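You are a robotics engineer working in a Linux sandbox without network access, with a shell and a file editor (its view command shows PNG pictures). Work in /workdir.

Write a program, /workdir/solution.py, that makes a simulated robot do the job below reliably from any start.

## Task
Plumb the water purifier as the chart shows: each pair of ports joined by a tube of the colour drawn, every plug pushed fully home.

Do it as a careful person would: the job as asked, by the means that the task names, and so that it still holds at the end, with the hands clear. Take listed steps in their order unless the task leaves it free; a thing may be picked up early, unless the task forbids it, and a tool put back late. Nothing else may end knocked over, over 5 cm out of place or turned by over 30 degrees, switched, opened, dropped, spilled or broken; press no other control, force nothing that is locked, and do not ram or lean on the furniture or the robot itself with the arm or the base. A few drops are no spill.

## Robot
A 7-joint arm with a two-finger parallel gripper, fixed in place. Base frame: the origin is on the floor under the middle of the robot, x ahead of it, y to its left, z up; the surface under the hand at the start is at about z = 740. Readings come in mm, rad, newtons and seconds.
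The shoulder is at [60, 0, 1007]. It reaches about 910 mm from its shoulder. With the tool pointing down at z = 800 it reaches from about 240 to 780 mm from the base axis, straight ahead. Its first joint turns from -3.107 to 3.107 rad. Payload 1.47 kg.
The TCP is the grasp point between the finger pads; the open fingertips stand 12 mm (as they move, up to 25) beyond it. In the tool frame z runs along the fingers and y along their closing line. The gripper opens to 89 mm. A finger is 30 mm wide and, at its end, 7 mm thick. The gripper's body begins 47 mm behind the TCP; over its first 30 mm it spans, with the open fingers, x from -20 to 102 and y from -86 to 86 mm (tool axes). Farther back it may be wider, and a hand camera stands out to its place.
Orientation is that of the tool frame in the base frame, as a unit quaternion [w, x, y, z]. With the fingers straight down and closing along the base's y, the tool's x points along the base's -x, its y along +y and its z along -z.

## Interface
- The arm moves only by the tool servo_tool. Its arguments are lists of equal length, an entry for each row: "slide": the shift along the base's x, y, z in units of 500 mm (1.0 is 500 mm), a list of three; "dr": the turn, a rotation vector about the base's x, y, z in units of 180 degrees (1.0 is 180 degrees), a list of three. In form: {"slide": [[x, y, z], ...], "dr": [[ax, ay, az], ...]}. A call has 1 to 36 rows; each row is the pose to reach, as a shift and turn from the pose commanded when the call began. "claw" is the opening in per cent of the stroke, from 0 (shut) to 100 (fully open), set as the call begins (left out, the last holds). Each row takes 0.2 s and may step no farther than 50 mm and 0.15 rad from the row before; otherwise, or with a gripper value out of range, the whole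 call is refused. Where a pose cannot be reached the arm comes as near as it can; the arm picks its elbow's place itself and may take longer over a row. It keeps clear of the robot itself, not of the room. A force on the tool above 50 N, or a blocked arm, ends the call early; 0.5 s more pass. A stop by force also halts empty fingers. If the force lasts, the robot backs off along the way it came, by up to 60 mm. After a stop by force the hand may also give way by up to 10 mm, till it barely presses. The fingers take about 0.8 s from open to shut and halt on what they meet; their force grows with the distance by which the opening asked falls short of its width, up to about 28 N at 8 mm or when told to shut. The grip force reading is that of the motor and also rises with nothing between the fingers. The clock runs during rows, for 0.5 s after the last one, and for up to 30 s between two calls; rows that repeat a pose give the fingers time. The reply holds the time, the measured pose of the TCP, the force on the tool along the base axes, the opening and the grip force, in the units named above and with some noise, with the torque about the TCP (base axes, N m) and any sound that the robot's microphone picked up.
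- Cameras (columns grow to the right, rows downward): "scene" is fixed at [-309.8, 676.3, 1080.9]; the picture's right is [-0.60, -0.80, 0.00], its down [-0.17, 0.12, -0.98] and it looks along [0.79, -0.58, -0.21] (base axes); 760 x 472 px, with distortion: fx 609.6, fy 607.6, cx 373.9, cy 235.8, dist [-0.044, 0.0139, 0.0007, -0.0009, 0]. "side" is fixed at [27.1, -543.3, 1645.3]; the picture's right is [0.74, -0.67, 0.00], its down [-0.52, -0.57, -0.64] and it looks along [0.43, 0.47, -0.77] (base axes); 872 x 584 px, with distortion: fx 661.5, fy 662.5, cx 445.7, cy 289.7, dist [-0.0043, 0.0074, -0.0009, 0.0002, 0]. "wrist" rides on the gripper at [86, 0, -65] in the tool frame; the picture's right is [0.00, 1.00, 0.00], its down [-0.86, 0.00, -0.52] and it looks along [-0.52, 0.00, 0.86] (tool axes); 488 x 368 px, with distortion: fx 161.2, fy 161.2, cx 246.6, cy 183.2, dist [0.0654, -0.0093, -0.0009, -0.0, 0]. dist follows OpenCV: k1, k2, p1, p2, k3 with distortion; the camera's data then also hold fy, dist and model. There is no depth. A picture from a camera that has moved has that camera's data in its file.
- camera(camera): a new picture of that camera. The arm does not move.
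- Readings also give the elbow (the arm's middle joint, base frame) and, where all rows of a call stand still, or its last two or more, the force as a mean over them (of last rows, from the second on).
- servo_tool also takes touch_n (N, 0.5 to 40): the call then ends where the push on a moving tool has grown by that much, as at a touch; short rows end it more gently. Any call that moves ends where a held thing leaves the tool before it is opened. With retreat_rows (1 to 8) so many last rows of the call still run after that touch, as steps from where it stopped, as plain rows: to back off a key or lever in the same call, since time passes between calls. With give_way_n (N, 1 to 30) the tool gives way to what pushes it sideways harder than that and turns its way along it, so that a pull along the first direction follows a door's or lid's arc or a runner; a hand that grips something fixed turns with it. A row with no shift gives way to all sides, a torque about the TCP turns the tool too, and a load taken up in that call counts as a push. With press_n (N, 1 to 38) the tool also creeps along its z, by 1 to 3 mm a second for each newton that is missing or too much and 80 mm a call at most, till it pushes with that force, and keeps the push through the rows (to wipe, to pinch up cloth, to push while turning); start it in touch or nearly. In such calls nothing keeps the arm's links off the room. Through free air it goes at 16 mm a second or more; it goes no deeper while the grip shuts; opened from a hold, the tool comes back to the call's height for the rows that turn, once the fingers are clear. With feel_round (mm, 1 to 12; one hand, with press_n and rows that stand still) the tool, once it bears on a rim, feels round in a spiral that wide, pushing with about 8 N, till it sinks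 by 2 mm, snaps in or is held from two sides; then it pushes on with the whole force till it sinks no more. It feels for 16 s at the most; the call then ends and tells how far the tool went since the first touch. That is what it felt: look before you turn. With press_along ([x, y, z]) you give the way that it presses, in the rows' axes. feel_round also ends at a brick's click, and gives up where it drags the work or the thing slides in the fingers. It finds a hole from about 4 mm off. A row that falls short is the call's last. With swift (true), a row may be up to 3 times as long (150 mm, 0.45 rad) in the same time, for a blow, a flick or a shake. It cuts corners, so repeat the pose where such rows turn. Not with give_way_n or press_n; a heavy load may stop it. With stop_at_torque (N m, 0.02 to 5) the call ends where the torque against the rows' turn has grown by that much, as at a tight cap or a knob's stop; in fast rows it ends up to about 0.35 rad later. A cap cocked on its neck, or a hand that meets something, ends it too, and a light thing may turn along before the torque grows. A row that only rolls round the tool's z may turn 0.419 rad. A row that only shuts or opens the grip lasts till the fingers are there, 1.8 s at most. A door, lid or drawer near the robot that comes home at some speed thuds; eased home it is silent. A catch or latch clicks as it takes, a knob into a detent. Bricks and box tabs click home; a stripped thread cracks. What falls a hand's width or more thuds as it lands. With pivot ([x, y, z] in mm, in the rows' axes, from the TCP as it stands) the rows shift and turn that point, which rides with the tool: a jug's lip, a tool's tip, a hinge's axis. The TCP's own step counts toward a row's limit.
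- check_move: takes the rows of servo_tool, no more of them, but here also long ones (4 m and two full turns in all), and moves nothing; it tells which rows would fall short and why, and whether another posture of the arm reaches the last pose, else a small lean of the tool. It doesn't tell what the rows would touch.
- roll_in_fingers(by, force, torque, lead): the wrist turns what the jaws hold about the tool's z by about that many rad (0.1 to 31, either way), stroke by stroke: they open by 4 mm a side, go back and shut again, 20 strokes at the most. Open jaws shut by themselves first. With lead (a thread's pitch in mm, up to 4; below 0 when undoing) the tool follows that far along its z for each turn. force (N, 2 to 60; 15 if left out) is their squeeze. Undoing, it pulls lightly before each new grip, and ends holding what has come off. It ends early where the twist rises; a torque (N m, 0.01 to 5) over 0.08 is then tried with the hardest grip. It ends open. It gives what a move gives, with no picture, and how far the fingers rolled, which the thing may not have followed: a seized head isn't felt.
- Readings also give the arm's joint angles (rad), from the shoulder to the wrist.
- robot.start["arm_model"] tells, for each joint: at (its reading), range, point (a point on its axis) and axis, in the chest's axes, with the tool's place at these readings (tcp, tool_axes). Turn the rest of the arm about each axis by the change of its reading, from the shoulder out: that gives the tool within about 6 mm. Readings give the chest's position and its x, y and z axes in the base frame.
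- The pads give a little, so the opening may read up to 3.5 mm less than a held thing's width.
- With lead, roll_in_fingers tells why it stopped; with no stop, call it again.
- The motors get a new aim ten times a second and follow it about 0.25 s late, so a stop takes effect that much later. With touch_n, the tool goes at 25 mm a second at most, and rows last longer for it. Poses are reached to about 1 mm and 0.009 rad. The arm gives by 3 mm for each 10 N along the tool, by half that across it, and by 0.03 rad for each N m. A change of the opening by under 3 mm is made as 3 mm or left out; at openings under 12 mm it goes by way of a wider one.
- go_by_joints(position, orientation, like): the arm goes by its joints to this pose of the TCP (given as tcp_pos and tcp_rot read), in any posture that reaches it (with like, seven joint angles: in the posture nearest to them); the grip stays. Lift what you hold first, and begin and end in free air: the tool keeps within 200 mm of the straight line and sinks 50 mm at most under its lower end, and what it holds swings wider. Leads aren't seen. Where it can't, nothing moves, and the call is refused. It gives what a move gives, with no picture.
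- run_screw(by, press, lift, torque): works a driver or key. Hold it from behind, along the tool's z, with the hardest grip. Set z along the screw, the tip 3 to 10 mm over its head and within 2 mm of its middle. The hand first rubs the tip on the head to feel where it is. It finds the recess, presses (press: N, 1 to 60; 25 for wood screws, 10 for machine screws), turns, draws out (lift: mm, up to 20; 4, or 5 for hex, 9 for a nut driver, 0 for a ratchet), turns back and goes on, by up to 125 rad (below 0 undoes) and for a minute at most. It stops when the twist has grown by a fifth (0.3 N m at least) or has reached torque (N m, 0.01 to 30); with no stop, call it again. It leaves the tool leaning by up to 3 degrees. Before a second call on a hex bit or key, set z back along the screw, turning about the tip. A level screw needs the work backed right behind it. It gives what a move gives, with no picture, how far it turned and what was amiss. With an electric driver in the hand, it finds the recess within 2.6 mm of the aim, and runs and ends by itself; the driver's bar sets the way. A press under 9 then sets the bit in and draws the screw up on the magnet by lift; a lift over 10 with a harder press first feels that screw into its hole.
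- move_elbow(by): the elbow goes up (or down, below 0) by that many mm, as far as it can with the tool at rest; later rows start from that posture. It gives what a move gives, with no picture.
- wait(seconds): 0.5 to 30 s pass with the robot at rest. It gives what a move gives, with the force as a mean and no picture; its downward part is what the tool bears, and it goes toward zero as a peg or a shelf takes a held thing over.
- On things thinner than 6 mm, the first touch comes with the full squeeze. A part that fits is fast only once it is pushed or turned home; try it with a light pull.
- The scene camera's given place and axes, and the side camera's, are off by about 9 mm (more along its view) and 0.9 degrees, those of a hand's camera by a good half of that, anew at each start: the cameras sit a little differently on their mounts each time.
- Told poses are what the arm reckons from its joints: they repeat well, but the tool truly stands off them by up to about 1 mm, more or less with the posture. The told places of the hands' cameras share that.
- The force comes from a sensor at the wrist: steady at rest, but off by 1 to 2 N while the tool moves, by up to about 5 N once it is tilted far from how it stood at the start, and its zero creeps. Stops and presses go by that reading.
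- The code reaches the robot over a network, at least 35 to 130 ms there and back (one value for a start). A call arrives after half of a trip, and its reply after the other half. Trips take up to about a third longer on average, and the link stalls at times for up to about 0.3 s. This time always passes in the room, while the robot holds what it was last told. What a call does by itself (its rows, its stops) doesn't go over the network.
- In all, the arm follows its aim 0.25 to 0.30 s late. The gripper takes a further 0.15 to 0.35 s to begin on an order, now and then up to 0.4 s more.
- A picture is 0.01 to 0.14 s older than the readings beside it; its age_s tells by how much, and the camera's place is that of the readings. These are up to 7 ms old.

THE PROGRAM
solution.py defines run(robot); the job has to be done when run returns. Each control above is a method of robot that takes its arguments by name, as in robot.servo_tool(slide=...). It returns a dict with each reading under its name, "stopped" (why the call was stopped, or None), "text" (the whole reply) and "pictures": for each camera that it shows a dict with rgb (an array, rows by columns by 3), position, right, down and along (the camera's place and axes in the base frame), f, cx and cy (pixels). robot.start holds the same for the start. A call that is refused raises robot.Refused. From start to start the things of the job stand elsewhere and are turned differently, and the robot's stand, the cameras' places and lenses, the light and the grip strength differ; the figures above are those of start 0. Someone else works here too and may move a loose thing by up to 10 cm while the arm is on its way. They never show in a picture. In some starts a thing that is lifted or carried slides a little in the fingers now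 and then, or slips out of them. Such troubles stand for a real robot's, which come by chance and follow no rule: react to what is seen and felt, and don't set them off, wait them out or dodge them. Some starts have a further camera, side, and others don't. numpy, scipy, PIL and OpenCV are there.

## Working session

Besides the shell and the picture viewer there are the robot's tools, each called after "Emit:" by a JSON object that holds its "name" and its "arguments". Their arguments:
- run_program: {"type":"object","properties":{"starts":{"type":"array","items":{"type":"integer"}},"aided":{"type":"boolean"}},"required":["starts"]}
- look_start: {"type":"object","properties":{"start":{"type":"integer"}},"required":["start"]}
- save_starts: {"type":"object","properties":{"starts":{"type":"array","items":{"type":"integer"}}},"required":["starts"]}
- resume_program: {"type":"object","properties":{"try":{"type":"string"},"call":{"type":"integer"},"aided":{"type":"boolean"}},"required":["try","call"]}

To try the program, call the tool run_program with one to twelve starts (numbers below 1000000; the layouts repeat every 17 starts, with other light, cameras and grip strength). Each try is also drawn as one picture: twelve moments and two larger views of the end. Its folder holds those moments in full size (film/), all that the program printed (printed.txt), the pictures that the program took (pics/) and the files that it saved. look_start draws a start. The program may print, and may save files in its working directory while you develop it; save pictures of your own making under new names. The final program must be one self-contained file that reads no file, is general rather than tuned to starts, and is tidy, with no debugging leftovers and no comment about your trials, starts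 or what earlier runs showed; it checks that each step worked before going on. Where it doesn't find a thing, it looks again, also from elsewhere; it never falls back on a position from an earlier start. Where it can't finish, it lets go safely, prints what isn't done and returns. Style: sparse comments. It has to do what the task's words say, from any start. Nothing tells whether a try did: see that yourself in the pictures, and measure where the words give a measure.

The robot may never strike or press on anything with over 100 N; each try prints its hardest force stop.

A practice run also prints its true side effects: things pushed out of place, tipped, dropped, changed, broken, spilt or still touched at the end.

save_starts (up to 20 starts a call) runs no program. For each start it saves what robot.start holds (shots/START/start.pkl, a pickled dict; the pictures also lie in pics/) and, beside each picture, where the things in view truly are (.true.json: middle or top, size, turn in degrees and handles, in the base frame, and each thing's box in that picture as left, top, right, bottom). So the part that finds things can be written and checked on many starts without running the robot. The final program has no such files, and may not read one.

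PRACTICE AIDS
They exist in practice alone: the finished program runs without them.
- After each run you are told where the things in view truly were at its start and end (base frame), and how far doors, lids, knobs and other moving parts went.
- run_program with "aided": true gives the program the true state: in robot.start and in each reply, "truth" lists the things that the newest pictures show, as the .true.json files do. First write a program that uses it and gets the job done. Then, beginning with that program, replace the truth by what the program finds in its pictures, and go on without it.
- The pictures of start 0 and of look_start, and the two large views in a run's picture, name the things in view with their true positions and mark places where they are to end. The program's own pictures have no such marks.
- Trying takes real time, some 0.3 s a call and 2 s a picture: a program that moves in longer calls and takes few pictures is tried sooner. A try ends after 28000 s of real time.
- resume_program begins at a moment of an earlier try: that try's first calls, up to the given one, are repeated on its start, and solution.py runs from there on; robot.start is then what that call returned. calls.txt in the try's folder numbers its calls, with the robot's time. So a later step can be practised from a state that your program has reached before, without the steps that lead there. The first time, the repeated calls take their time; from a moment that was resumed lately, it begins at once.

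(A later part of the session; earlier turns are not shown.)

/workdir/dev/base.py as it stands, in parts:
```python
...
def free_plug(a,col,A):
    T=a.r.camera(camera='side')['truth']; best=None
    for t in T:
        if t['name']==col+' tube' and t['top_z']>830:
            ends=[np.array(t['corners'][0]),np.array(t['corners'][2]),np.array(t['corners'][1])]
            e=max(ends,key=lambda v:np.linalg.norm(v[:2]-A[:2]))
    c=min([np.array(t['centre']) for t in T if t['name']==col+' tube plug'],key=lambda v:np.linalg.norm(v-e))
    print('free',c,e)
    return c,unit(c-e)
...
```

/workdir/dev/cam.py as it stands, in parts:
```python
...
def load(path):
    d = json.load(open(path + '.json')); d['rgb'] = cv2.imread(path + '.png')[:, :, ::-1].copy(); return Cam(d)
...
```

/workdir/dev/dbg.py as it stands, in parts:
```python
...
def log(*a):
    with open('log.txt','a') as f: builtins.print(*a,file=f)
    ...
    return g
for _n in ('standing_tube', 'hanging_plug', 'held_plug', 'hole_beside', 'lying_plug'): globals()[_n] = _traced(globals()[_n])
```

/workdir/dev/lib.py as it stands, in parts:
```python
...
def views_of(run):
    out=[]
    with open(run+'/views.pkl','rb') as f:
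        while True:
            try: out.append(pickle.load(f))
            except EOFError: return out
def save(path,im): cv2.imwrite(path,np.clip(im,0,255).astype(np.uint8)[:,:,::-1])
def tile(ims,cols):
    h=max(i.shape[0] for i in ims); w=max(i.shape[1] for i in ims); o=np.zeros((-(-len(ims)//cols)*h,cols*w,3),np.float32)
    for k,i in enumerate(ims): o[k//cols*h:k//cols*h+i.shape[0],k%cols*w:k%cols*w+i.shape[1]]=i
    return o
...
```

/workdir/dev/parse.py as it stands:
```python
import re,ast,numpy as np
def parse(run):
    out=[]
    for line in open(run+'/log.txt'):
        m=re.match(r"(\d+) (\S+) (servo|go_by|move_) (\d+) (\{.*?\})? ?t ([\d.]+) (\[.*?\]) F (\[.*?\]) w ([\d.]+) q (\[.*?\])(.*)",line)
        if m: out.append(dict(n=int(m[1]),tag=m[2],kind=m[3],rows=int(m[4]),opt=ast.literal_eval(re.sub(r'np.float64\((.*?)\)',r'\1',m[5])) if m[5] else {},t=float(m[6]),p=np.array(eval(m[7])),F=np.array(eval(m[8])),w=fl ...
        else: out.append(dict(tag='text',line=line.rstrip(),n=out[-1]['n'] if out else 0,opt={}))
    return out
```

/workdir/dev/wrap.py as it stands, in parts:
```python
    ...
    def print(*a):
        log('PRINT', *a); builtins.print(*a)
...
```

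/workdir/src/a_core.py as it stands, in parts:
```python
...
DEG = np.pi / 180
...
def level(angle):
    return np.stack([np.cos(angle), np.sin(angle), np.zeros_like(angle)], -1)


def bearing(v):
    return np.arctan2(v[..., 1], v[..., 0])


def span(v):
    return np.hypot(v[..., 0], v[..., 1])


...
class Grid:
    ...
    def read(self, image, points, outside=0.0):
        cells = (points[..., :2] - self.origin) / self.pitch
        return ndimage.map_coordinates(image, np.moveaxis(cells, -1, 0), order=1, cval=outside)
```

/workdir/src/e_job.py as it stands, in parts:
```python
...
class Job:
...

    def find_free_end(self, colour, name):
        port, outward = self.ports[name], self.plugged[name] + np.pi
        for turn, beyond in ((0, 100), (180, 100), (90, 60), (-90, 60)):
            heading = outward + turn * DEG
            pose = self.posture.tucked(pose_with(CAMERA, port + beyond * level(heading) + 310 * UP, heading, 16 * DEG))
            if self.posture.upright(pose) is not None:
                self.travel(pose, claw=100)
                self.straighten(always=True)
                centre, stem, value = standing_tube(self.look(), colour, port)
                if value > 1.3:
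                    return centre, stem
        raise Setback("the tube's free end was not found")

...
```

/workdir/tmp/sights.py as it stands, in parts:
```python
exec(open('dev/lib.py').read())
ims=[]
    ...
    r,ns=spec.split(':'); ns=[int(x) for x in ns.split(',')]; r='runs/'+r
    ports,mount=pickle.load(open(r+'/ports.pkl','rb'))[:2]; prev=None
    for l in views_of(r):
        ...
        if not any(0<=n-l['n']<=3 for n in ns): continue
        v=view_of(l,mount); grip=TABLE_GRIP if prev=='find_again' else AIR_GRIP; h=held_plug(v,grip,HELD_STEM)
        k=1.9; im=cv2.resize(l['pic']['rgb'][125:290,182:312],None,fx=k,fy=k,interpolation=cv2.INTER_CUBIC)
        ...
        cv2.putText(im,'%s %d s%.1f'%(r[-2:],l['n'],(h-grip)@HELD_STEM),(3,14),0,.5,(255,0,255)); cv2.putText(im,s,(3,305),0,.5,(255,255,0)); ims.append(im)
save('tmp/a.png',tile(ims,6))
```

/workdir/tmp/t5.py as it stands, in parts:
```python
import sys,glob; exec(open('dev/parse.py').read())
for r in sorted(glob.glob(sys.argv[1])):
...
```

```bash
cd /workdir && cat > tmp/t6.py <<'E'
exec(open('dev/lib.py').read()); exec(open('dev/parse.py').read())
for r in sorted(glob.glob(sys.argv[1])):
    ports,mount=pickle.load(open(r+'/ports.pkl','rb'))[:2]
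    V={l['n']:l for l in views_of(r)}; lines=open(r+'/log.txt').read().split('\n'); out=[]
    for i,line in enumerate(lines):
        if line.startswith('PLUMB'): link=eval(line[6:line.index(')')+1]); port=ports[link[1]]; out.append('\n'+r[-2:]+' '+link[0]+' '+link[1])
        if line.startswith('PRINT') : out.append('!'+line[16:34])
        if 'standing_tube' in line or 'hanging_plug' in line:
            n=int(lines[i-1].split()[0]); l=V[n]; c,s,val=eval(line.split(None,1)[1].replace('] ','],')); c=np.array(c); s=np.array(s)
            P=[np.array(t['centre']) for t in l['truth'] if t['name']==link[0]+' tube plug' and t['centre'][2]>790 and span(np.array(t['centre'])-port)>30 and abs(t['centre'][2]-812)>1]
            tl=[t['tilt'] for t in l['truth'] if t['name']==link[0]+' tube plug' and t['centre'][2]>790 and span(np.array(t['centre'])-port)>30 and abs(t['centre'][2]-812)>1]
            e=''
            if P:
                k=np.argmin([np.linalg.norm(p-c) for p in P]); d=c+7.5*s-P[k]; e=' e(%.0f,%.0f,%.0f;%.0f)'%(d@level(bearing(s)),d@level(bearing(s)+np.pi/2),d[2],-np.arcsin(s[2])/DEG-(90-tl[k]))
            out.append(('\n   %d S %.0f° r%.0f z%.0f v%.1f'%(n,bearing(c-port)/DEG,span(c-port),c[2],val) if 'standing' in line else 'H %.0f° z%.0f v%.1f'%(bearing(c-port)/DEG,c[2],val))+e)
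    print(' '.join(out))
E
python tmp/t6.py 'runs/018*'
```

```text
20 black DRAIN 
   51 S -95° r182 z875 v3.1 H -95° z872 v1.5 H -95° z878 v1.6 !the plug did not g 
   92 S 83° r165 z873 v1.6 H 82° z888 v1.2 H 82° z889 v1.2 !the fingers closed 
   107 S 67° r175 z884 v1.6 H 64° z894 v1.1 H 64° z908 v1.1 !the fingers closed 
   122 S 66° r171 z868 v1.6 H 62° z874 v1.1 H 63° z878 v1.1 !the fingers closed 
20 black WASTE !the plug did not g 
20 white SEDIMENT OUT 
   201 S -88° r182 z878 v2.9 e(0,-1,-2;3) H -88° z880 v1.7 e(0,-1,0;3) H -88° z879 v1.7 e(1,-1,-1;1) 
20 blue MEMBRANE OUT 
   251 S -89° r182 z876 v3.4 e(1,-1,-1;3) H -89° z872 v1.7 e(4,-1,-5;2) H -89° z877 v1.8 e(1,-1,1;-0) 
20 black WASTE 
   302 S 95° r184 z871 v3.1 H 95° z869 v1.5 H 95° z875 v1.6 !no way to bend the 
   311 S 96° r184 z871 v3.1 H 95° z867 v1.5 H 95° z874 v1.6 !no way to bend the 
   320 S 96° r184 z870 v3.0 H 95° z866 v1.5 H 95° z874 v1.6 !no way to bend the 
   329 S 96° r184 z870 v3.1 H 95° z869 v1.5 H 95° z875 v1.6 !no way to bend the 
20 red SEDIMENT IN !a move ended early 
20 red SEDIMENT IN 
   376 S 118° r183 z876 v3.2 e(2,2,-2;2) H 119° z872 v1.6 e(5,1,-6;1) H 119° z877 v1.7 e(2,1,0;-1) 
20 white CARBON OUT 
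   426 S 125° r179 z884 v2.9 e(-1,0,3;3) H 125° z881 v1.6 e(1,1,-0;4) H 125° z880 v1.6 e(1,1,-0;3) 
20 white MEMBRANE IN !a move ended early 
20 white MEMBRANE IN 
   492 S -170° r171 z852 v1.7 e(-1,20,-32;19) !no way to a pose 
   496 S -171° r174 z855 v1.7 e(2,17,-30;19) !no way to a pose 
   500 S -84° r165 z848 v1.7 e(153,201,-37;26) H -81° z866 v1.3 e(136,205,-20;28) H -80° z873 v1.4 e(132,205,-13;32) !no way to bend the 
   513 S -170° r173 z851 v1.7 e(1,20,-33;17) !no way to a pose 
20 blue TASTE OUT !the plug did not g 
20 blue TASTE OUT 
   582 S 141° r182 z869 v3.3 H 141° z859 v1.7 H 141° z872 v1.7

29 white SEDIMENT OUT 
   48 S 9° r176 z892 v1.8 e(-7,-2,10;6) H 10° z903 v0.9 e(-15,1,24;-2) H 10° z905 v0.8 e(-16,1,27;-7) !the fingers closed 
   61 S 9° r178 z886 v1.8 e(-5,-0,6;5) H 10° z899 v0.9 e(-13,1,20;-3) H 10° z904 v0.9 e(-15,1,25;-6) !the fingers closed 
   74 S 9° r177 z885 v1.7 e(-6,-0,5;0) H 10° z900 v0.9 e(-15,1,22;-7) H 10° z904 v0.9 e(-17,1,26;-10) !the fingers closed 
   87 S 9° r177 z886 v1.7 e(-6,-1,6;1) H 10° z899 v0.9 e(-14,2,20;-5) H 11° z904 v0.9 e(-16,3,25;-9) !the fingers closed 
29 blue MEMBRANE OUT 
   125 S 176° r183 z873 v2.3 e(7,-3,-5;5) !no way to a pose 
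   129 S 177° r181 z875 v2.3 e(5,-3,-2;4) !no way to a pose 
   133 S 177° r181 z875 v2.3 e(5,-2,-2;4) !no way to a pose 
   137 S 177° r181 z875 v2.3 e(5,-2,-3;5) !no way to a pose 
29 black DRAIN !the plug did not g 
29 black DRAIN !the plug did not g 
29 black DRAIN !the plug did not g 
29 white CARBON OUT 
   283 S 97° r182 z877 v2.9 e(1,2,-1;1) H 97° z879 v1.5 e(1,1,1;4) H 97° z877 v1.6 e(2,2,-1;5) 
29 black DRAIN !a move ended early 
29 black DRAIN !the plug did not g 
29 black DRAIN !the plug did not g 
29 white MEMBRANE IN 
   439 S 96° r179 z882 v3.0 e(-1,1,7;1) H 96° z882 v1.6 e(-1,1,6;4) H 96° z877 v1.7 e(1,1,1;4) !the plug did not g 
   478 S -96° r179 z863 v1.6 e(-15,-85,65;8) H -92° z867 v1.2 e(-64,-62,68;16) H -93° z876 v1.4 e(-70,-65,77;20) !no way to bend the 
   489 S -76° r167 z856 v1.8 e(-55,7,57;15) H -62° z854 v1.2 e(-43,52,54;25) H -68° z843 v0.9 e(-31,20,44;9) !no way to bend the 
   499 S -76° r169 z852 v1.7 e(-53,7,53;17) H -80° z863 v1.3 e(-69,-25,64;20) H -78° z874 v1.4 e(-77,-17,74;24) !no way to bend the 
29 black DRAIN !the plug did not g 
29 black DRAIN !the plug did not g 
29 black DRAIN !the plug did not g 
29 red SEDIMENT IN 
   657 S 98° r183 z870 v3.0 e(2,2,-3;3) H 98° z863 v1.5 e(6,2,-10;3) H 98° z871 v1.6 e(1,3,-1;-1) 
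29 black DRAIN !the plug did not g 
29 black DRAIN !the plug did not g 
29 black DRAIN !the plug did not g 
29 blue TASTE OUT !the plug did not g 
29 blue TASTE OUT !the plug did not g !black DRAIN RESTRI !black WASTE RESTRI !blue TASTE OUT FAU

31 black DRAIN 
   49 S -90° r183 z875 v2.9 H -90° z866 v1.4 H -90° z875 v1.5 
31 black WASTE !the plug did not g 
31 black WASTE !the plug did not g 
31 black WASTE 
   212 S -119° r167 z833 v1.9 H -120° z835 v1.2 H -120° z822 v1.2 !no way to bend the 
   221 S -119° r167 z832 v1.9 H -120° z840 v1.1 H -120° z821 v1.1 !no way to bend the 
   230 S -119° r167 z834 v1.9 H -120° z839 v1.1 H -120° z825 v1.2 !no way to bend the 
   239 S -119° r166 z834 v1.9 H -120° z838 v1.1 H -120° z818 v1.1 !no way to bend the 
31 blue MEMBRANE OUT 
   274 S -87° r181 z878 v3.3 e(-1,-1,-1;3) H -87° z870 v1.6 e(4,-1,-9;1) H -87° z878 v1.7 e(-1,-1,-0;-3) 
31 white SEDIMENT OUT 
   325 S -111° r179 z860 v2.9 e(-5,1,12;1) H -111° z860 v1.7 e(-6,-1,12;1) H -111° z848 v1.7 e(-1,-1,0;-1) 
31 red SEDIMENT IN !the plug did not g 
31 white CARBON OUT 
   415 S 100° r185 z870 v2.7 e(5,0,-6;1) H 100° z873 v1.6 e(4,-0,-4;4) H 100° z878 v1.6 e(2,0,1;6) !the plug did not g 
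   454 S -86° r176 z905 v1.1 e(302,14,82;-65) 
   458 S -83° r169 z889 v2.3 e(287,69,65;-52) H -88° z883 v1.1 e(288,14,59;-52) H -92° z875 v1.1 e(290,23,51;-52) !the fingers closed 
   471 S -73° r175 z891 v1.2 e(295,63,67;-53) 
   475 S -83° r170 z887 v2.3 e(287,69,63;-53) H -88° z880 v1.1 e(290,16,56;-48) H -92° z876 v1.1 e(290,23,51;-48) !the fingers closed 
   488 S -85° r167 z870 v1.2 e(288,48,44;-39) 
   492 S -83° r170 z887 v2.3 e(288,66,63;-52) H -88° z883 v1.1 e(288,14,59;-53) H -92° z874 v1.1 e(290,20,51;-55) !the fingers closed 
31 blue TASTE OUT 
   529 S 95° r184 z871 v3.2 H 95° z863 v1.6 H 95° z874 v1.7 
31 red SEDIMENT IN 
   593 S 102° r181 z876 v3.0 e(2,1,1;0) H 102° z866 v1.4 e(7,0,-10;1) H 102° z873 v1.6 e(2,0,-2;-5) 
31 white MEMBRANE IN 
   664 S 96° r184 z871 v2.8 e(5,0,-7;1) H 96° z875 v1.6 e(4,-0,-3;0) H 96° z877 v1.7 e(2,-0,-1;1)

32 blue MEMBRANE OUT 
   49 S -90° r183 z876 v3.4 e(2,-1,-2;0) H -90° z876 v1.7 e(3,-1,-1;0) H -90° z880 v1.8 e(1,-1,2;2) 
32 white SEDIMENT OUT !the plug did not g 
32 black DRAIN !the plug did not g 
32 black DRAIN 
   177 S -60° r181 z871 v3.1 H -61° z873 v1.5 H -61° z875 v1.6 
32 white SEDIMENT OUT 
   232 S -97° r177 z888 v2.5 e(-2,-1,7;-0) H -97° z883 v1.6 e(1,-1,1;2) H -97° z882 v1.6 e(1,-1,0;0) !the plug did not g 
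   274 S 71° r177 z871 v1.4 e(120,182,32;-44) !no way to a pose 
   278 S 70° r175 z872 v1.6 e(119,180,34;-44) !no way to a pose 
   282 S 56° r167 z891 v1.4 e(163,85,53;-47) H 49° z921 v1.2 e(153,54,81;-39) H 51° z917 v1.1 e(161,52,77;-34) !the fingers closed 
32 black WASTE 
   332 S 131° r177 z845 v2.6 H 132° z841 v1.4 H 134° z836 v1.3 
32 white CARBON OUT !a move ended early 
32 white CARBON OUT 
   394 S 98° r178 z884 v2.7 e(-3,1,10;1) H 99° z879 v1.6 e(-1,2,5;3) H 98° z875 v1.7 e(1,2,1;2) 
32 white MEMBRANE IN 
   444 S 89° r182 z879 v3.1 e(1,2,-1;1) H 89° z882 v1.7 e(0,2,2;3) H 89° z879 v1.8 e(1,2,-0;1) 
32 blue TASTE OUT 
   492 S 90° r183 z874 v3.3 H 90° z868 v1.7 H 90° z877 v1.8 
32 red SEDIMENT IN 
   540 S 89° r182 z877 v3.5 e(1,2,-2;3) H 89° z871 v1.7 e(5,1,-8;0) H 89° z879 v1.8 e(1,1,1;-0)
```

```bash
cd /workdir && cat > tmp/t7.py <<'E'
exec(open('dev/lib.py').read()); exec(open('dev/parse.py').read())
for r in sorted(glob.glob(sys.argv[1])):
    ports,mount=pickle.load(open(r+'/ports.pkl','rb'))[:2]
    V={l['n']:l for l in views_of(r)}; lines=open(r+'/log.txt').read().split('\n'); out=[]
    for i,line in enumerate(lines):
        if line.startswith('PLUMB'): link=eval(line[6:line.index(')')+1]); port=ports[link[1]]; out.append('\n'+r[-2:]+' '+link[0]+' '+link[1]); seen=0
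        if line.endswith(' pic'):
            l=V[int(line.split()[0])]
            R=Rotation.from_quat(np.roll(l['rot'],-1)).as_matrix(); hd=(bearing(R[:,1])+np.pi/2)/DEG
            if l['tag']=='find_again': out.append('grip h%.0f'%hd)
            if l['tag'] in('sight','slid','find_free_end') and seen<2 and link[0]!='black':
                P=[(np.array(t['centre']),t['tilt']) for t in l['truth'] if t['name']==link[0]+' tube plug' and t['centre'][2]>790 and span(np.array(t['centre'])-port)>100 and abs(t['centre'][2]-812)>1]
                if l['tag']!='find_free_end' and seen==1: continue
                seen+=1
                for p,tl in P: out.append('| %s %d h%.0f: %.0f° r%.0f z%.0f t%d'%(l['tag'][:5],l['n'],hd,bearing(p-port)/DEG,span(p-port),p[2],tl))
    print('\n'.join(x for x in ' '.join(out).split('\n') if '|' in x))
E
python tmp/t7.py 'runs/01[78]*'; for s in 20 29 32; do grep -B3 -A1 "ended early" runs/018_start$s/log.txt | cut -c1-220 | sed 's/ q \[[^]]*\]//'; done
```

```text
20 white SEDIMENT OUT grip h4 | slid 211 h77: -115° r192 z897 t71 | find_ 224 h77: -126° r187 z829 t57
29 white SEDIMENT OUT grip h85 | slid 32 h94: -58° r177 z868 t54 | find_ 45 h94: -108° r182 z875 t71 
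29 blue MEMBRANE OUT grip h72 | slid 100 h79: -43° r182 z876 t59 | find_ 113 h79: -60° r190 z868 t68
31 blue MEMBRANE OUT grip h8 | slid 56 h93: -82° r178 z847 t48 | find_ 74 h94: -87° r191 z874 t70 
32 blue MEMBRANE OUT grip h-9 | slid 48 h73: -131° r184 z861 t54 | find_ 61 h73: -104° r189 z876 t71 
32 white SEDIMENT OUT grip h19 | slid 95 h73: -142° r176 z839 t46 | find_ 109 h73: -111° r189 z872 t69
20 white SEDIMENT OUT grip h5 | sight 183 h92: -101° r179 z856 t52 | find_ 201 h-88: -87° r188 z877 t71 
20 blue MEMBRANE OUT grip h1 | sight 234 h92: -86° r174 z835 t44 | find_ 251 h-88: -89° r188 z874 t70 
20 red SEDIMENT IN grip h179 | sight 359 h-88: 138° r181 z869 t56 | find_ 376 h92: 117° r188 z875 t70 
20 white CARBON OUT grip h174 | sight 409 h-88: 175° r181 z875 t58 | find_ 426 h92: 125° r187 z878 t71 
20 white MEMBRANE IN grip h205 | sight 472 h-88: -168° r179 z874 t57 | find_ 492 h92: -176° r182 z880 t72 
29 white SEDIMENT OUT grip h85 | sight 32 h94: 32° r180 z850 t50 | find_ 48 h-86: 10° r190 z878 t71 
29 blue MEMBRANE OUT grip h263 | sight 108 h94: 138° r186 z897 t68 | find_ 125 h-86: 177° r183 z874 t70 
29 white CARBON OUT grip h6 | sight 266 h-86: -59° r251 z794 t59 | sight 266 h-86: 114° r183 z861 t54 | find_ 283 h94: -59° r251 z795 t59 | find_ 283 h94: 96° r187 z875 t70 
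29 white MEMBRANE IN grip h6 | sight 423 h-86: -75° r228 z794 t63 | sight 423 h-86: 98° r180 z853 t51 | find_ 439 h94: -75° r228 z794 t63 | find_ 439 h94: 96° r187 z873 t70 
29 red SEDIMENT IN grip h190 | sight 640 h-86: 119° r181 z859 t52 | find_ 657 h94: 97° r187 z870 t69 
29 blue TASTE OUT grip h-8 | sight 819 h-86: -137° r323 z872 t69 
29 blue TASTE OUT grip h147 | sight 867 h-86: -137° r323 z872 t69
31 blue MEMBRANE OUT grip h7 | sight 256 h94: -84° r172 z837 t44 | find_ 274 h-86: -87° r189 z876 t71 
31 white SEDIMENT OUT grip h-1 | sight 307 h94: -101° r192 z895 t67 | find_ 325 h-86: -111° r190 z844 t60 
31 red SEDIMENT IN grip h-4 | sight 358 h-86: 131° r180 z860 t53 
31 white CARBON OUT grip h3 | sight 398 h-86: 117° r184 z867 t56 | find_ 415 h93: 100° r187 z873 t69 
31 red SEDIMENT IN grip h-7 | sight 573 h-87: 138° r182 z870 t57 | find_ 593 h94: 102° r186 z873 t69 
31 white MEMBRANE IN grip h1 | sight 642 h-87: 126° r181 z862 t52 | sight 642 h-87: 133° r152 z819 t13 | find_ 664 h94: 96° r186 z875 t69 | find_ 664 h94: 133° r152 z819 t13
32 blue MEMBRANE OUT grip h-10 | sight 31 h88: -86° r176 z843 t47 | find_ 49 h268: -90° r188 z875 t70 
32 white SEDIMENT OUT grip h18 | sight 82 h88: -165° r183 z862 t56 
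32 white SEDIMENT OUT grip h209 | sight 210 h88: -102° r177 z868 t54 | find_ 232 h268: -96° r186 z879 t70 
32 white CARBON OUT grip h177 | sight 378 h268: -82° r287 z828 t14 | sight 378 h268: 144° r179 z858 t52 | find_ 394 h88: -82° r287 z828 t14 | find_ 394 h88: 98° r189 z871 t69 
32 white MEMBRANE IN grip h-8 | sight 426 h267: -96° r283 z828 t14 | sight 426 h267: 96° r178 z848 t49 | find_ 444 h88: -96° r283 z828 t14 | find_ 444 h88: 89° r188 z877 t71 
32 red SEDIMENT IN grip h-5 | sight 524 h268: 94° r181 z855 t52 | find_ 540 h88: 88° r188 z876 t71
343 close_on servo 4 {'touch_n': 5} t 502.8 [375.5, 229.0, 768.7] F [-0.3, 0.2, -0.1] w 27.2
344 close_on servo 1 {'claw': 0} t 504.3 [375.5, 229.0, 768.7] F [-0.3, 0.2, -0.1] w 14.0
345 go servo 27  t 505.8 [374.3, 229.8, 852.8] F [0.0, 0.4, -0.2] w 0.0 heard: thud stopped in row 6: the held thing left the tool; the commanded pose is now the measured one
PRINT retrying: a move ended early: stopped in row 6: the held thing left the tool; the commanded pose is now the measured one
346 recover servo 1 {'claw': 36.03603603603604} t 507.2 [374.1, 229.1, 853.0] F [-0.2, 0.3, -0.2] w 31.9
--
456 close_on servo 4 {'touch_n': 5} t 682.5 [387.2, 326.1, 769.0] F [0.1, 0.2, -0.5] w 30.5
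457 close_on servo 1 {'claw': 0} t 684.1 [386.9, 325.8, 768.9] F [0.2, 0.3, -0.5] w 13.7
458 go servo 27  t 685.6 [383.7, 314.7, 846.1] F [0.4, 0.2, -0.7] w 0.0 stopped in row 5: the held thing left the tool; the commanded pose is now the measured one
PRINT retrying: a move ended early: stopped in row 5: the held thing left the tool; the commanded pose is now the measured one
459 recover servo 1 {'claw': 36.03603603603604} t 687.0 [383.5, 314.8, 846.2] F [0.2, 0.2, -0.8] w 31.9
325 go servo 1  t 473.2 [486.5, -91.4, 849.4] F [-0.4, -0.2, 0.3] w 13.9
326 go servo 1  t 474.0 [486.8, -89.4, 846.2] F [-3.3, -3.3, 12.9] w 13.9
327 back_along servo 27  t 480.0 [705.8, -216.8, 768.2] F [0.0, -0.4, -0.1] w 13.9
PRINT retrying: a move ended early: None
328 recover servo 1 {'claw': 36.03603603603604} t 481.3 [705.4, -217.4, 768.1] F [0.0, -0.3, -0.3] w 31.6
362 close_on servo 4 {'touch_n': 5} t 568.1 [701.7, 357.7, 768.4] F [0.2, -0.1, 0.1] w 30.4
363 close_on servo 1 {'claw': 0} t 569.6 [701.7, 357.8, 768.4] F [0.3, -0.1, 0.4] w 13.7
364 go servo 27  t 571.4 [686.6, 353.0, 854.4] F [0.3, -0.2, -0.2] w 0.0 stopped in row 6: the held thing left the tool; the commanded pose is now the measured one
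PRINT retrying: a move ended early: stopped in row 6: the held thing left the tool; the commanded pose is now the measured one
365 recover servo 1 {'claw': 36.03603603603604} t 572.9 [686.8, 353.4, 854.4] F [0.3, 0.0, 0.0] w 32.0
```

```bash
cd /workdir
cat > tmp/views.py <<'E'
exec(open('dev/lib.py').read())
ims=[]
for spec in sys.argv[2:]:
    r,ns=spec.split(':'); ns=[int(x) for x in ns.split(',')]
    for l in views_of('runs/'+r):
        if l['n'] in ns:
            im=l['pic']['rgb'][:290].copy(); cv2.putText(im,'%s %d %s'%(r[-2:],l['n'],l['tag']),(3,14),0,.5,(255,0,255)); ims.append(im)
save('tmp/a.png',tile(ims,int(sys.argv[1])))
E
python tmp/views.py 3 018_start20:92,302,492 018_start29:48,125,478 018_start31:212,454,458 018_start32:274,332,540
```

```text
(no output)
```

View /workdir/tmp/a.png

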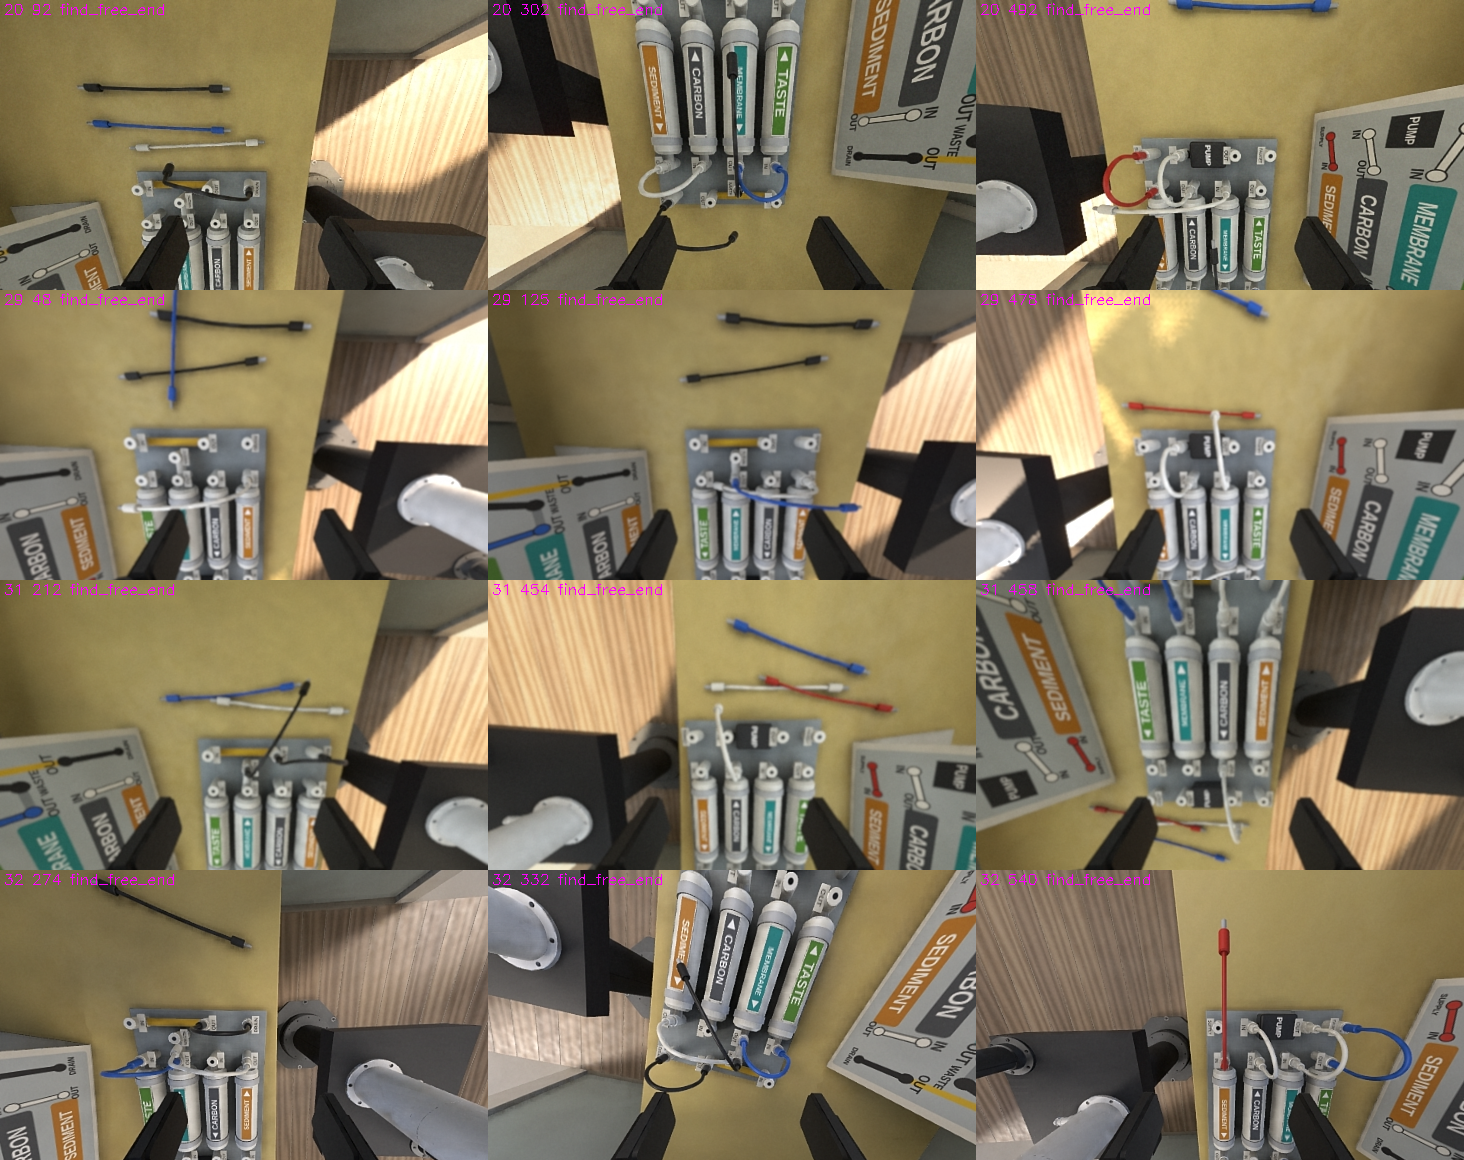

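```bash
cd /workdir; ls; wc -l src/*.py dev/*
```

```text
__pycache__
dev
pics
runs
shots
solution.py
src
start0
tmp
  242 src/a_core.py
  135 src/b_ports.py
  271 src/c_tubes.py
  173 src/d_room.py
  507 src/e_job.py
  118 dev/base.py
    5 dev/build.sh
   30 dev/cam.py
   37 dev/dbg.py
   21 dev/e1.py
   24 dev/e2.py
   13 dev/e3.py
   13 dev/e4.py
   19 dev/fake.py
   27 dev/kin.py
    3 dev/lg.sh
   22 dev/lib.py
    8 dev/parse.py
   21 dev/wrap.py
 1689 total
```

```bash
cd /workdir; cat src/a_core.py
```

```text
"""Plumbs the water purifier: eight tubes, each plug seated in its port and pushed home.

A pose is [x, y, z, heading, tilt]: the hand's camera lies toward `heading`, and the fingers
lean that way by `tilt`. Lengths are in mm, angles in rad.
"""
import itertools

import cv2
import numpy as np
from scipy import ndimage
from scipy.optimize import least_squares, minimize
from scipy.spatial.transform import Rotation

UP = np.array([0.0, 0.0, 1.0])
DEG = np.pi / 180
CAMERA = (88.0, 0.0, -68.0)


class Setback(Exception):
    """A step did not work; the caller looks again and retries."""


def unit(v):
    return v / np.linalg.norm(v, axis=-1, keepdims=True)


def wrap(angle):
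    return (angle + np.pi) % (2 * np.pi) - np.pi


def level(angle):
    return np.stack([np.cos(angle), np.sin(angle), np.zeros_like(angle)], -1)


def bearing(v):
    return np.arctan2(v[..., 1], v[..., 0])


def span(v):
    return np.hypot(v[..., 0], v[..., 1])


def axes_of(heading, tilt):
    h, c, s = level(heading), np.cos(tilt), np.sin(tilt)
    x, z = h * c + UP * s, h * s - UP * c
    return np.column_stack([x, np.cross(z, x), z])


def pose_with(in_tool, at, heading, tilt):
    """The pose that brings a point of the tool to `at`, with the heading that the wrist allows."""
    tcp = at - axes_of(heading, tilt) @ np.asarray(in_tool, float)
    return np.r_[tcp, bearing(tcp) + wrap(heading - bearing(tcp)), tilt]


def point_of(pose, in_tool):
    return pose[:3] + np.asarray(in_tool, float) @ axes_of(*pose[3:]).T


def shifted(pose, by):
    return pose + np.r_[by, 0, 0]


def between(a, b, step=45.0, turn=0.125, about=(0, 0, 0)):
    """Poses from a (left out) to b, along which the tool's point `about` goes straight."""
    p, q = point_of(a, about), point_of(b, about)
    swing = np.linalg.norm(b[3:] - a[3:])
    way = np.linalg.norm(q - p) + swing * np.linalg.norm(about)
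    count = int(max(1, np.ceil(way / step), np.ceil(swing / turn)))
    poses = []
    for u in np.arange(1, count + 1) / count:
        angles = a[3:] + (b[3:] - a[3:]) * u
        poses.append(np.r_[p + (q - p) * u - axes_of(*angles) @ np.asarray(about, float), angles])
    return poses


class Arm:
    def __init__(self, robot):
        self.robot = robot
        self.reply = robot.start
        self.pose = np.zeros(5)
        self.pose[3] = bearing(np.array(self.reply["tcp_pos"])) - self.reply["joint angles"][6]
        self.mount, self.snaps = np.zeros(6), 0
        self.sync()

    @property
    def tcp(self):
        return np.array(self.reply["tcp_pos"], float)

    @property
    def axes(self):
        return Rotation.from_quat(np.roll(self.reply["tcp_rot"], -1)).as_matrix()

    @property
    def force(self):
        return np.array(self.reply["force"], float)

    @property
    def width(self):
        return self.reply["gripper_width"]

    def sync(self):
        """Takes the measured pose as the commanded one."""
        self.commanded = self.axes
        heading = bearing(self.commanded[:, 1]) + np.pi / 2
        heading = self.pose[3] + wrap(heading - self.pose[3])
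        z = self.commanded[:, 2]
        self.pose = np.r_[self.tcp, heading, np.arctan2(z @ level(heading), -z[2])]

    def rows(self, poses):
        roll = Rotation.from_matrix(axes_of(*self.pose[3:]).T @ self.commanded).as_rotvec()
        turns = []
        for i, pose in enumerate(poses):
            left = max(0.0, 1 - 0.02 * (i + 1) / (np.linalg.norm(roll) + 1e-9))
            turns.append(axes_of(*pose[3:]) @ Rotation.from_rotvec(roll * left).as_matrix())
        halves = [np.zeros(3)]
        for R in turns:
            short = Rotation.from_matrix(R @ self.commanded.T).as_rotvec() / np.pi
            halves.append(min(short, short - 2 * unit(short + 1e-12), key=lambda v: np.linalg.norm(v - halves[-1])))
        return turns, dict(slide=[((pose[:3] - self.pose[:3]) / 500).tolist() for pose in poses],
                           dr=[v.tolist() for v in halves[1:]])

    def follow(self, poses, **options):
        """Runs through the poses; returns why it stopped, or None."""
        poses = list(poses)
        while poses:
            turned = [np.linalg.norm(pose[3:] - self.pose[3:]) > 2.9 for pose in poses[:36]]
            count = turned.index(True) if any(turned) else len(turned)
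            part, poses = poses[:count], poses[count:]
            turns, rows = self.rows(part)
            self.reply = self.robot.servo_tool(**rows, **options)
            self.snaps += "snap" in self.reply["text"]
            self.pose, self.commanded = np.array(part[-1], float), turns[-1]
            off = np.linalg.norm(self.tcp - self.pose[:3])
            twist = Rotation.from_matrix(self.axes @ self.commanded.T).magnitude()
            if self.reply["stopped"] or "press_n" in options or off > 2 or twist > 0.02:
                self.sync()
            if self.reply["stopped"]:
                return self.reply["stopped"]
        return None

    def route(self, *poses, **spacing):
        steps = []
        for a, b in zip((self.pose,) + poses, poses):
            steps += between(a, b, **spacing)
        return steps

    def move(self, *poses, **options):
        return self.follow(self.route(*poses), **options)

    def hurry(self, *poses, **options):
        steps = self.route(*poses, step=80, turn=0.25)
        return self.follow(steps + steps[-1:], swift=True, **options)

    def rest(self, rows, **options):
        return self.follow([self.pose] * rows, **options)

    def repose(self, joints):
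        """Takes another posture at the same pose."""
        turn = np.roll(Rotation.from_matrix(axes_of(*self.pose[3:])).as_quat(), 1)
        try:
            self.reply = self.robot.go_by_joints(position=self.pose[:3].tolist(), orientation=turn.tolist(),
                                                 like=joints.tolist())
        except self.robot.Refused:
            self.reply = self.robot.move_elbow(by=150)
        self.sync()

    def look(self):
        picture = self.robot.camera(camera="wrist")["pictures"]["wrist"]
        return View(picture, self.mount, self.tcp, self.axes, self.width)


class View:
    """A picture of the wrist camera; `mount` corrects the camera's told place and axes."""

    def __init__(self, picture, mount, tcp, axes, opening):
        self.rgb = np.asarray(picture["rgb"], np.float32)
        self.told_place = np.array(picture["position"], float)
        self.told_axes = np.column_stack([picture["right"], picture["down"], picture["along"]])
        self.focal = np.array([picture["f"], picture.get("fy", picture["f"])])
        self.centre = np.array([picture["cx"], picture["cy"]])
        self.dist = np.array(picture.get("dist", np.zeros(5)), float)
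        self.set_mount(mount)
        self.tcp, self.tool = tcp, axes
        self.clear = self.beside_hand(tcp, axes, opening)

    def set_mount(self, mount):
        self.place = self.told_place + self.told_axes @ mount[:3]
        self.axes = self.told_axes @ Rotation.from_rotvec(mount[3:]).as_matrix()

    def pixels(self, q):
        depth = np.maximum(q[..., 2], 1e-3)
        x, y = q[..., 0] / depth, q[..., 1] / depth
        r = np.minimum(x * x + y * y, 6)
        k1, k2, p1, p2, k3 = self.dist
        gain = 1 + r * (k1 + r * (k2 + r * k3))
        x, y = np.clip(x, -3, 3), np.clip(y, -3, 3)
        return self.centre + self.focal * np.stack([x * gain + 2 * p1 * x * y + p2 * (r + 2 * x * x),
                                                    y * gain + 2 * p2 * x * y + p1 * (r + 2 * y * y)], -1)

    def project(self, points):
        return self.pixels((points - self.place) @ self.axes)

    def beside_hand(self, tcp, axes, opening):
        """1 where the picture is not taken up by the hand itself."""
        clear = np.ones(self.rgb.shape[:2], np.uint8)
        w, back = opening / 2, 13 * (opening / 89) ** 2
        boxes = [((-20, 32), (-56, 56), (-50, -44))]
        for side in (-1, 1):
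            boxes.append(((-17, 17), (side * (w - 1.5), side * (w + 10)), (-24 - back, 28 - back)))
            boxes.append(((-17, 17), (side * (w - 1.5), side * (w + 19)), (-32 - back, 12 - back)))
            boxes.append(((-10, 12), (side * w, side * (w + 54)), (-50, -24 - back)))
        for box in boxes:
            corners = tcp + np.array(list(itertools.product(*box))) @ axes.T
            cv2.fillConvexPoly(clear, cv2.convexHull(self.project(corners).astype(np.int32)), 0)
        return clear.astype(np.float32)

    def sample(self, image, points):
        uv = self.project(points).astype(np.float32)
        flat = uv.reshape(-1, 2)
        padded = np.resize(flat, (-(-len(flat) // 1000), 1000, 2))
        values = cv2.remap(image, padded, None, cv2.INTER_LINEAR, borderMode=cv2.BORDER_CONSTANT)
        return values.reshape((-1,) + image.shape[2:])[:len(flat)].reshape(uv.shape[:-1] + image.shape[2:])


class Grid:
    """A level raster of the base frame: rows run along x, columns along y."""

    def __init__(self, centre, half_x, half_y, pitch):
        self.origin = np.array([centre[0] - half_x, centre[1] - half_y])
        self.pitch, self.z = pitch, centre[2]
        self.shape = (int(2 * half_x / pitch) + 1, int(2 * half_y / pitch) + 1)
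        self.points = self.at(np.moveaxis(np.indices(self.shape), 0, -1))

    def at(self, cells):
        xy = self.origin + np.asarray(cells) * self.pitch
        return np.concatenate([xy, np.full(xy.shape[:-1] + (1,), self.z)], -1)

    def read(self, image, points, outside=0.0):
        cells = (points[..., :2] - self.origin) / self.pitch
        return ndimage.map_coordinates(image, np.moveaxis(cells, -1, 0), order=1, cval=outside)
```

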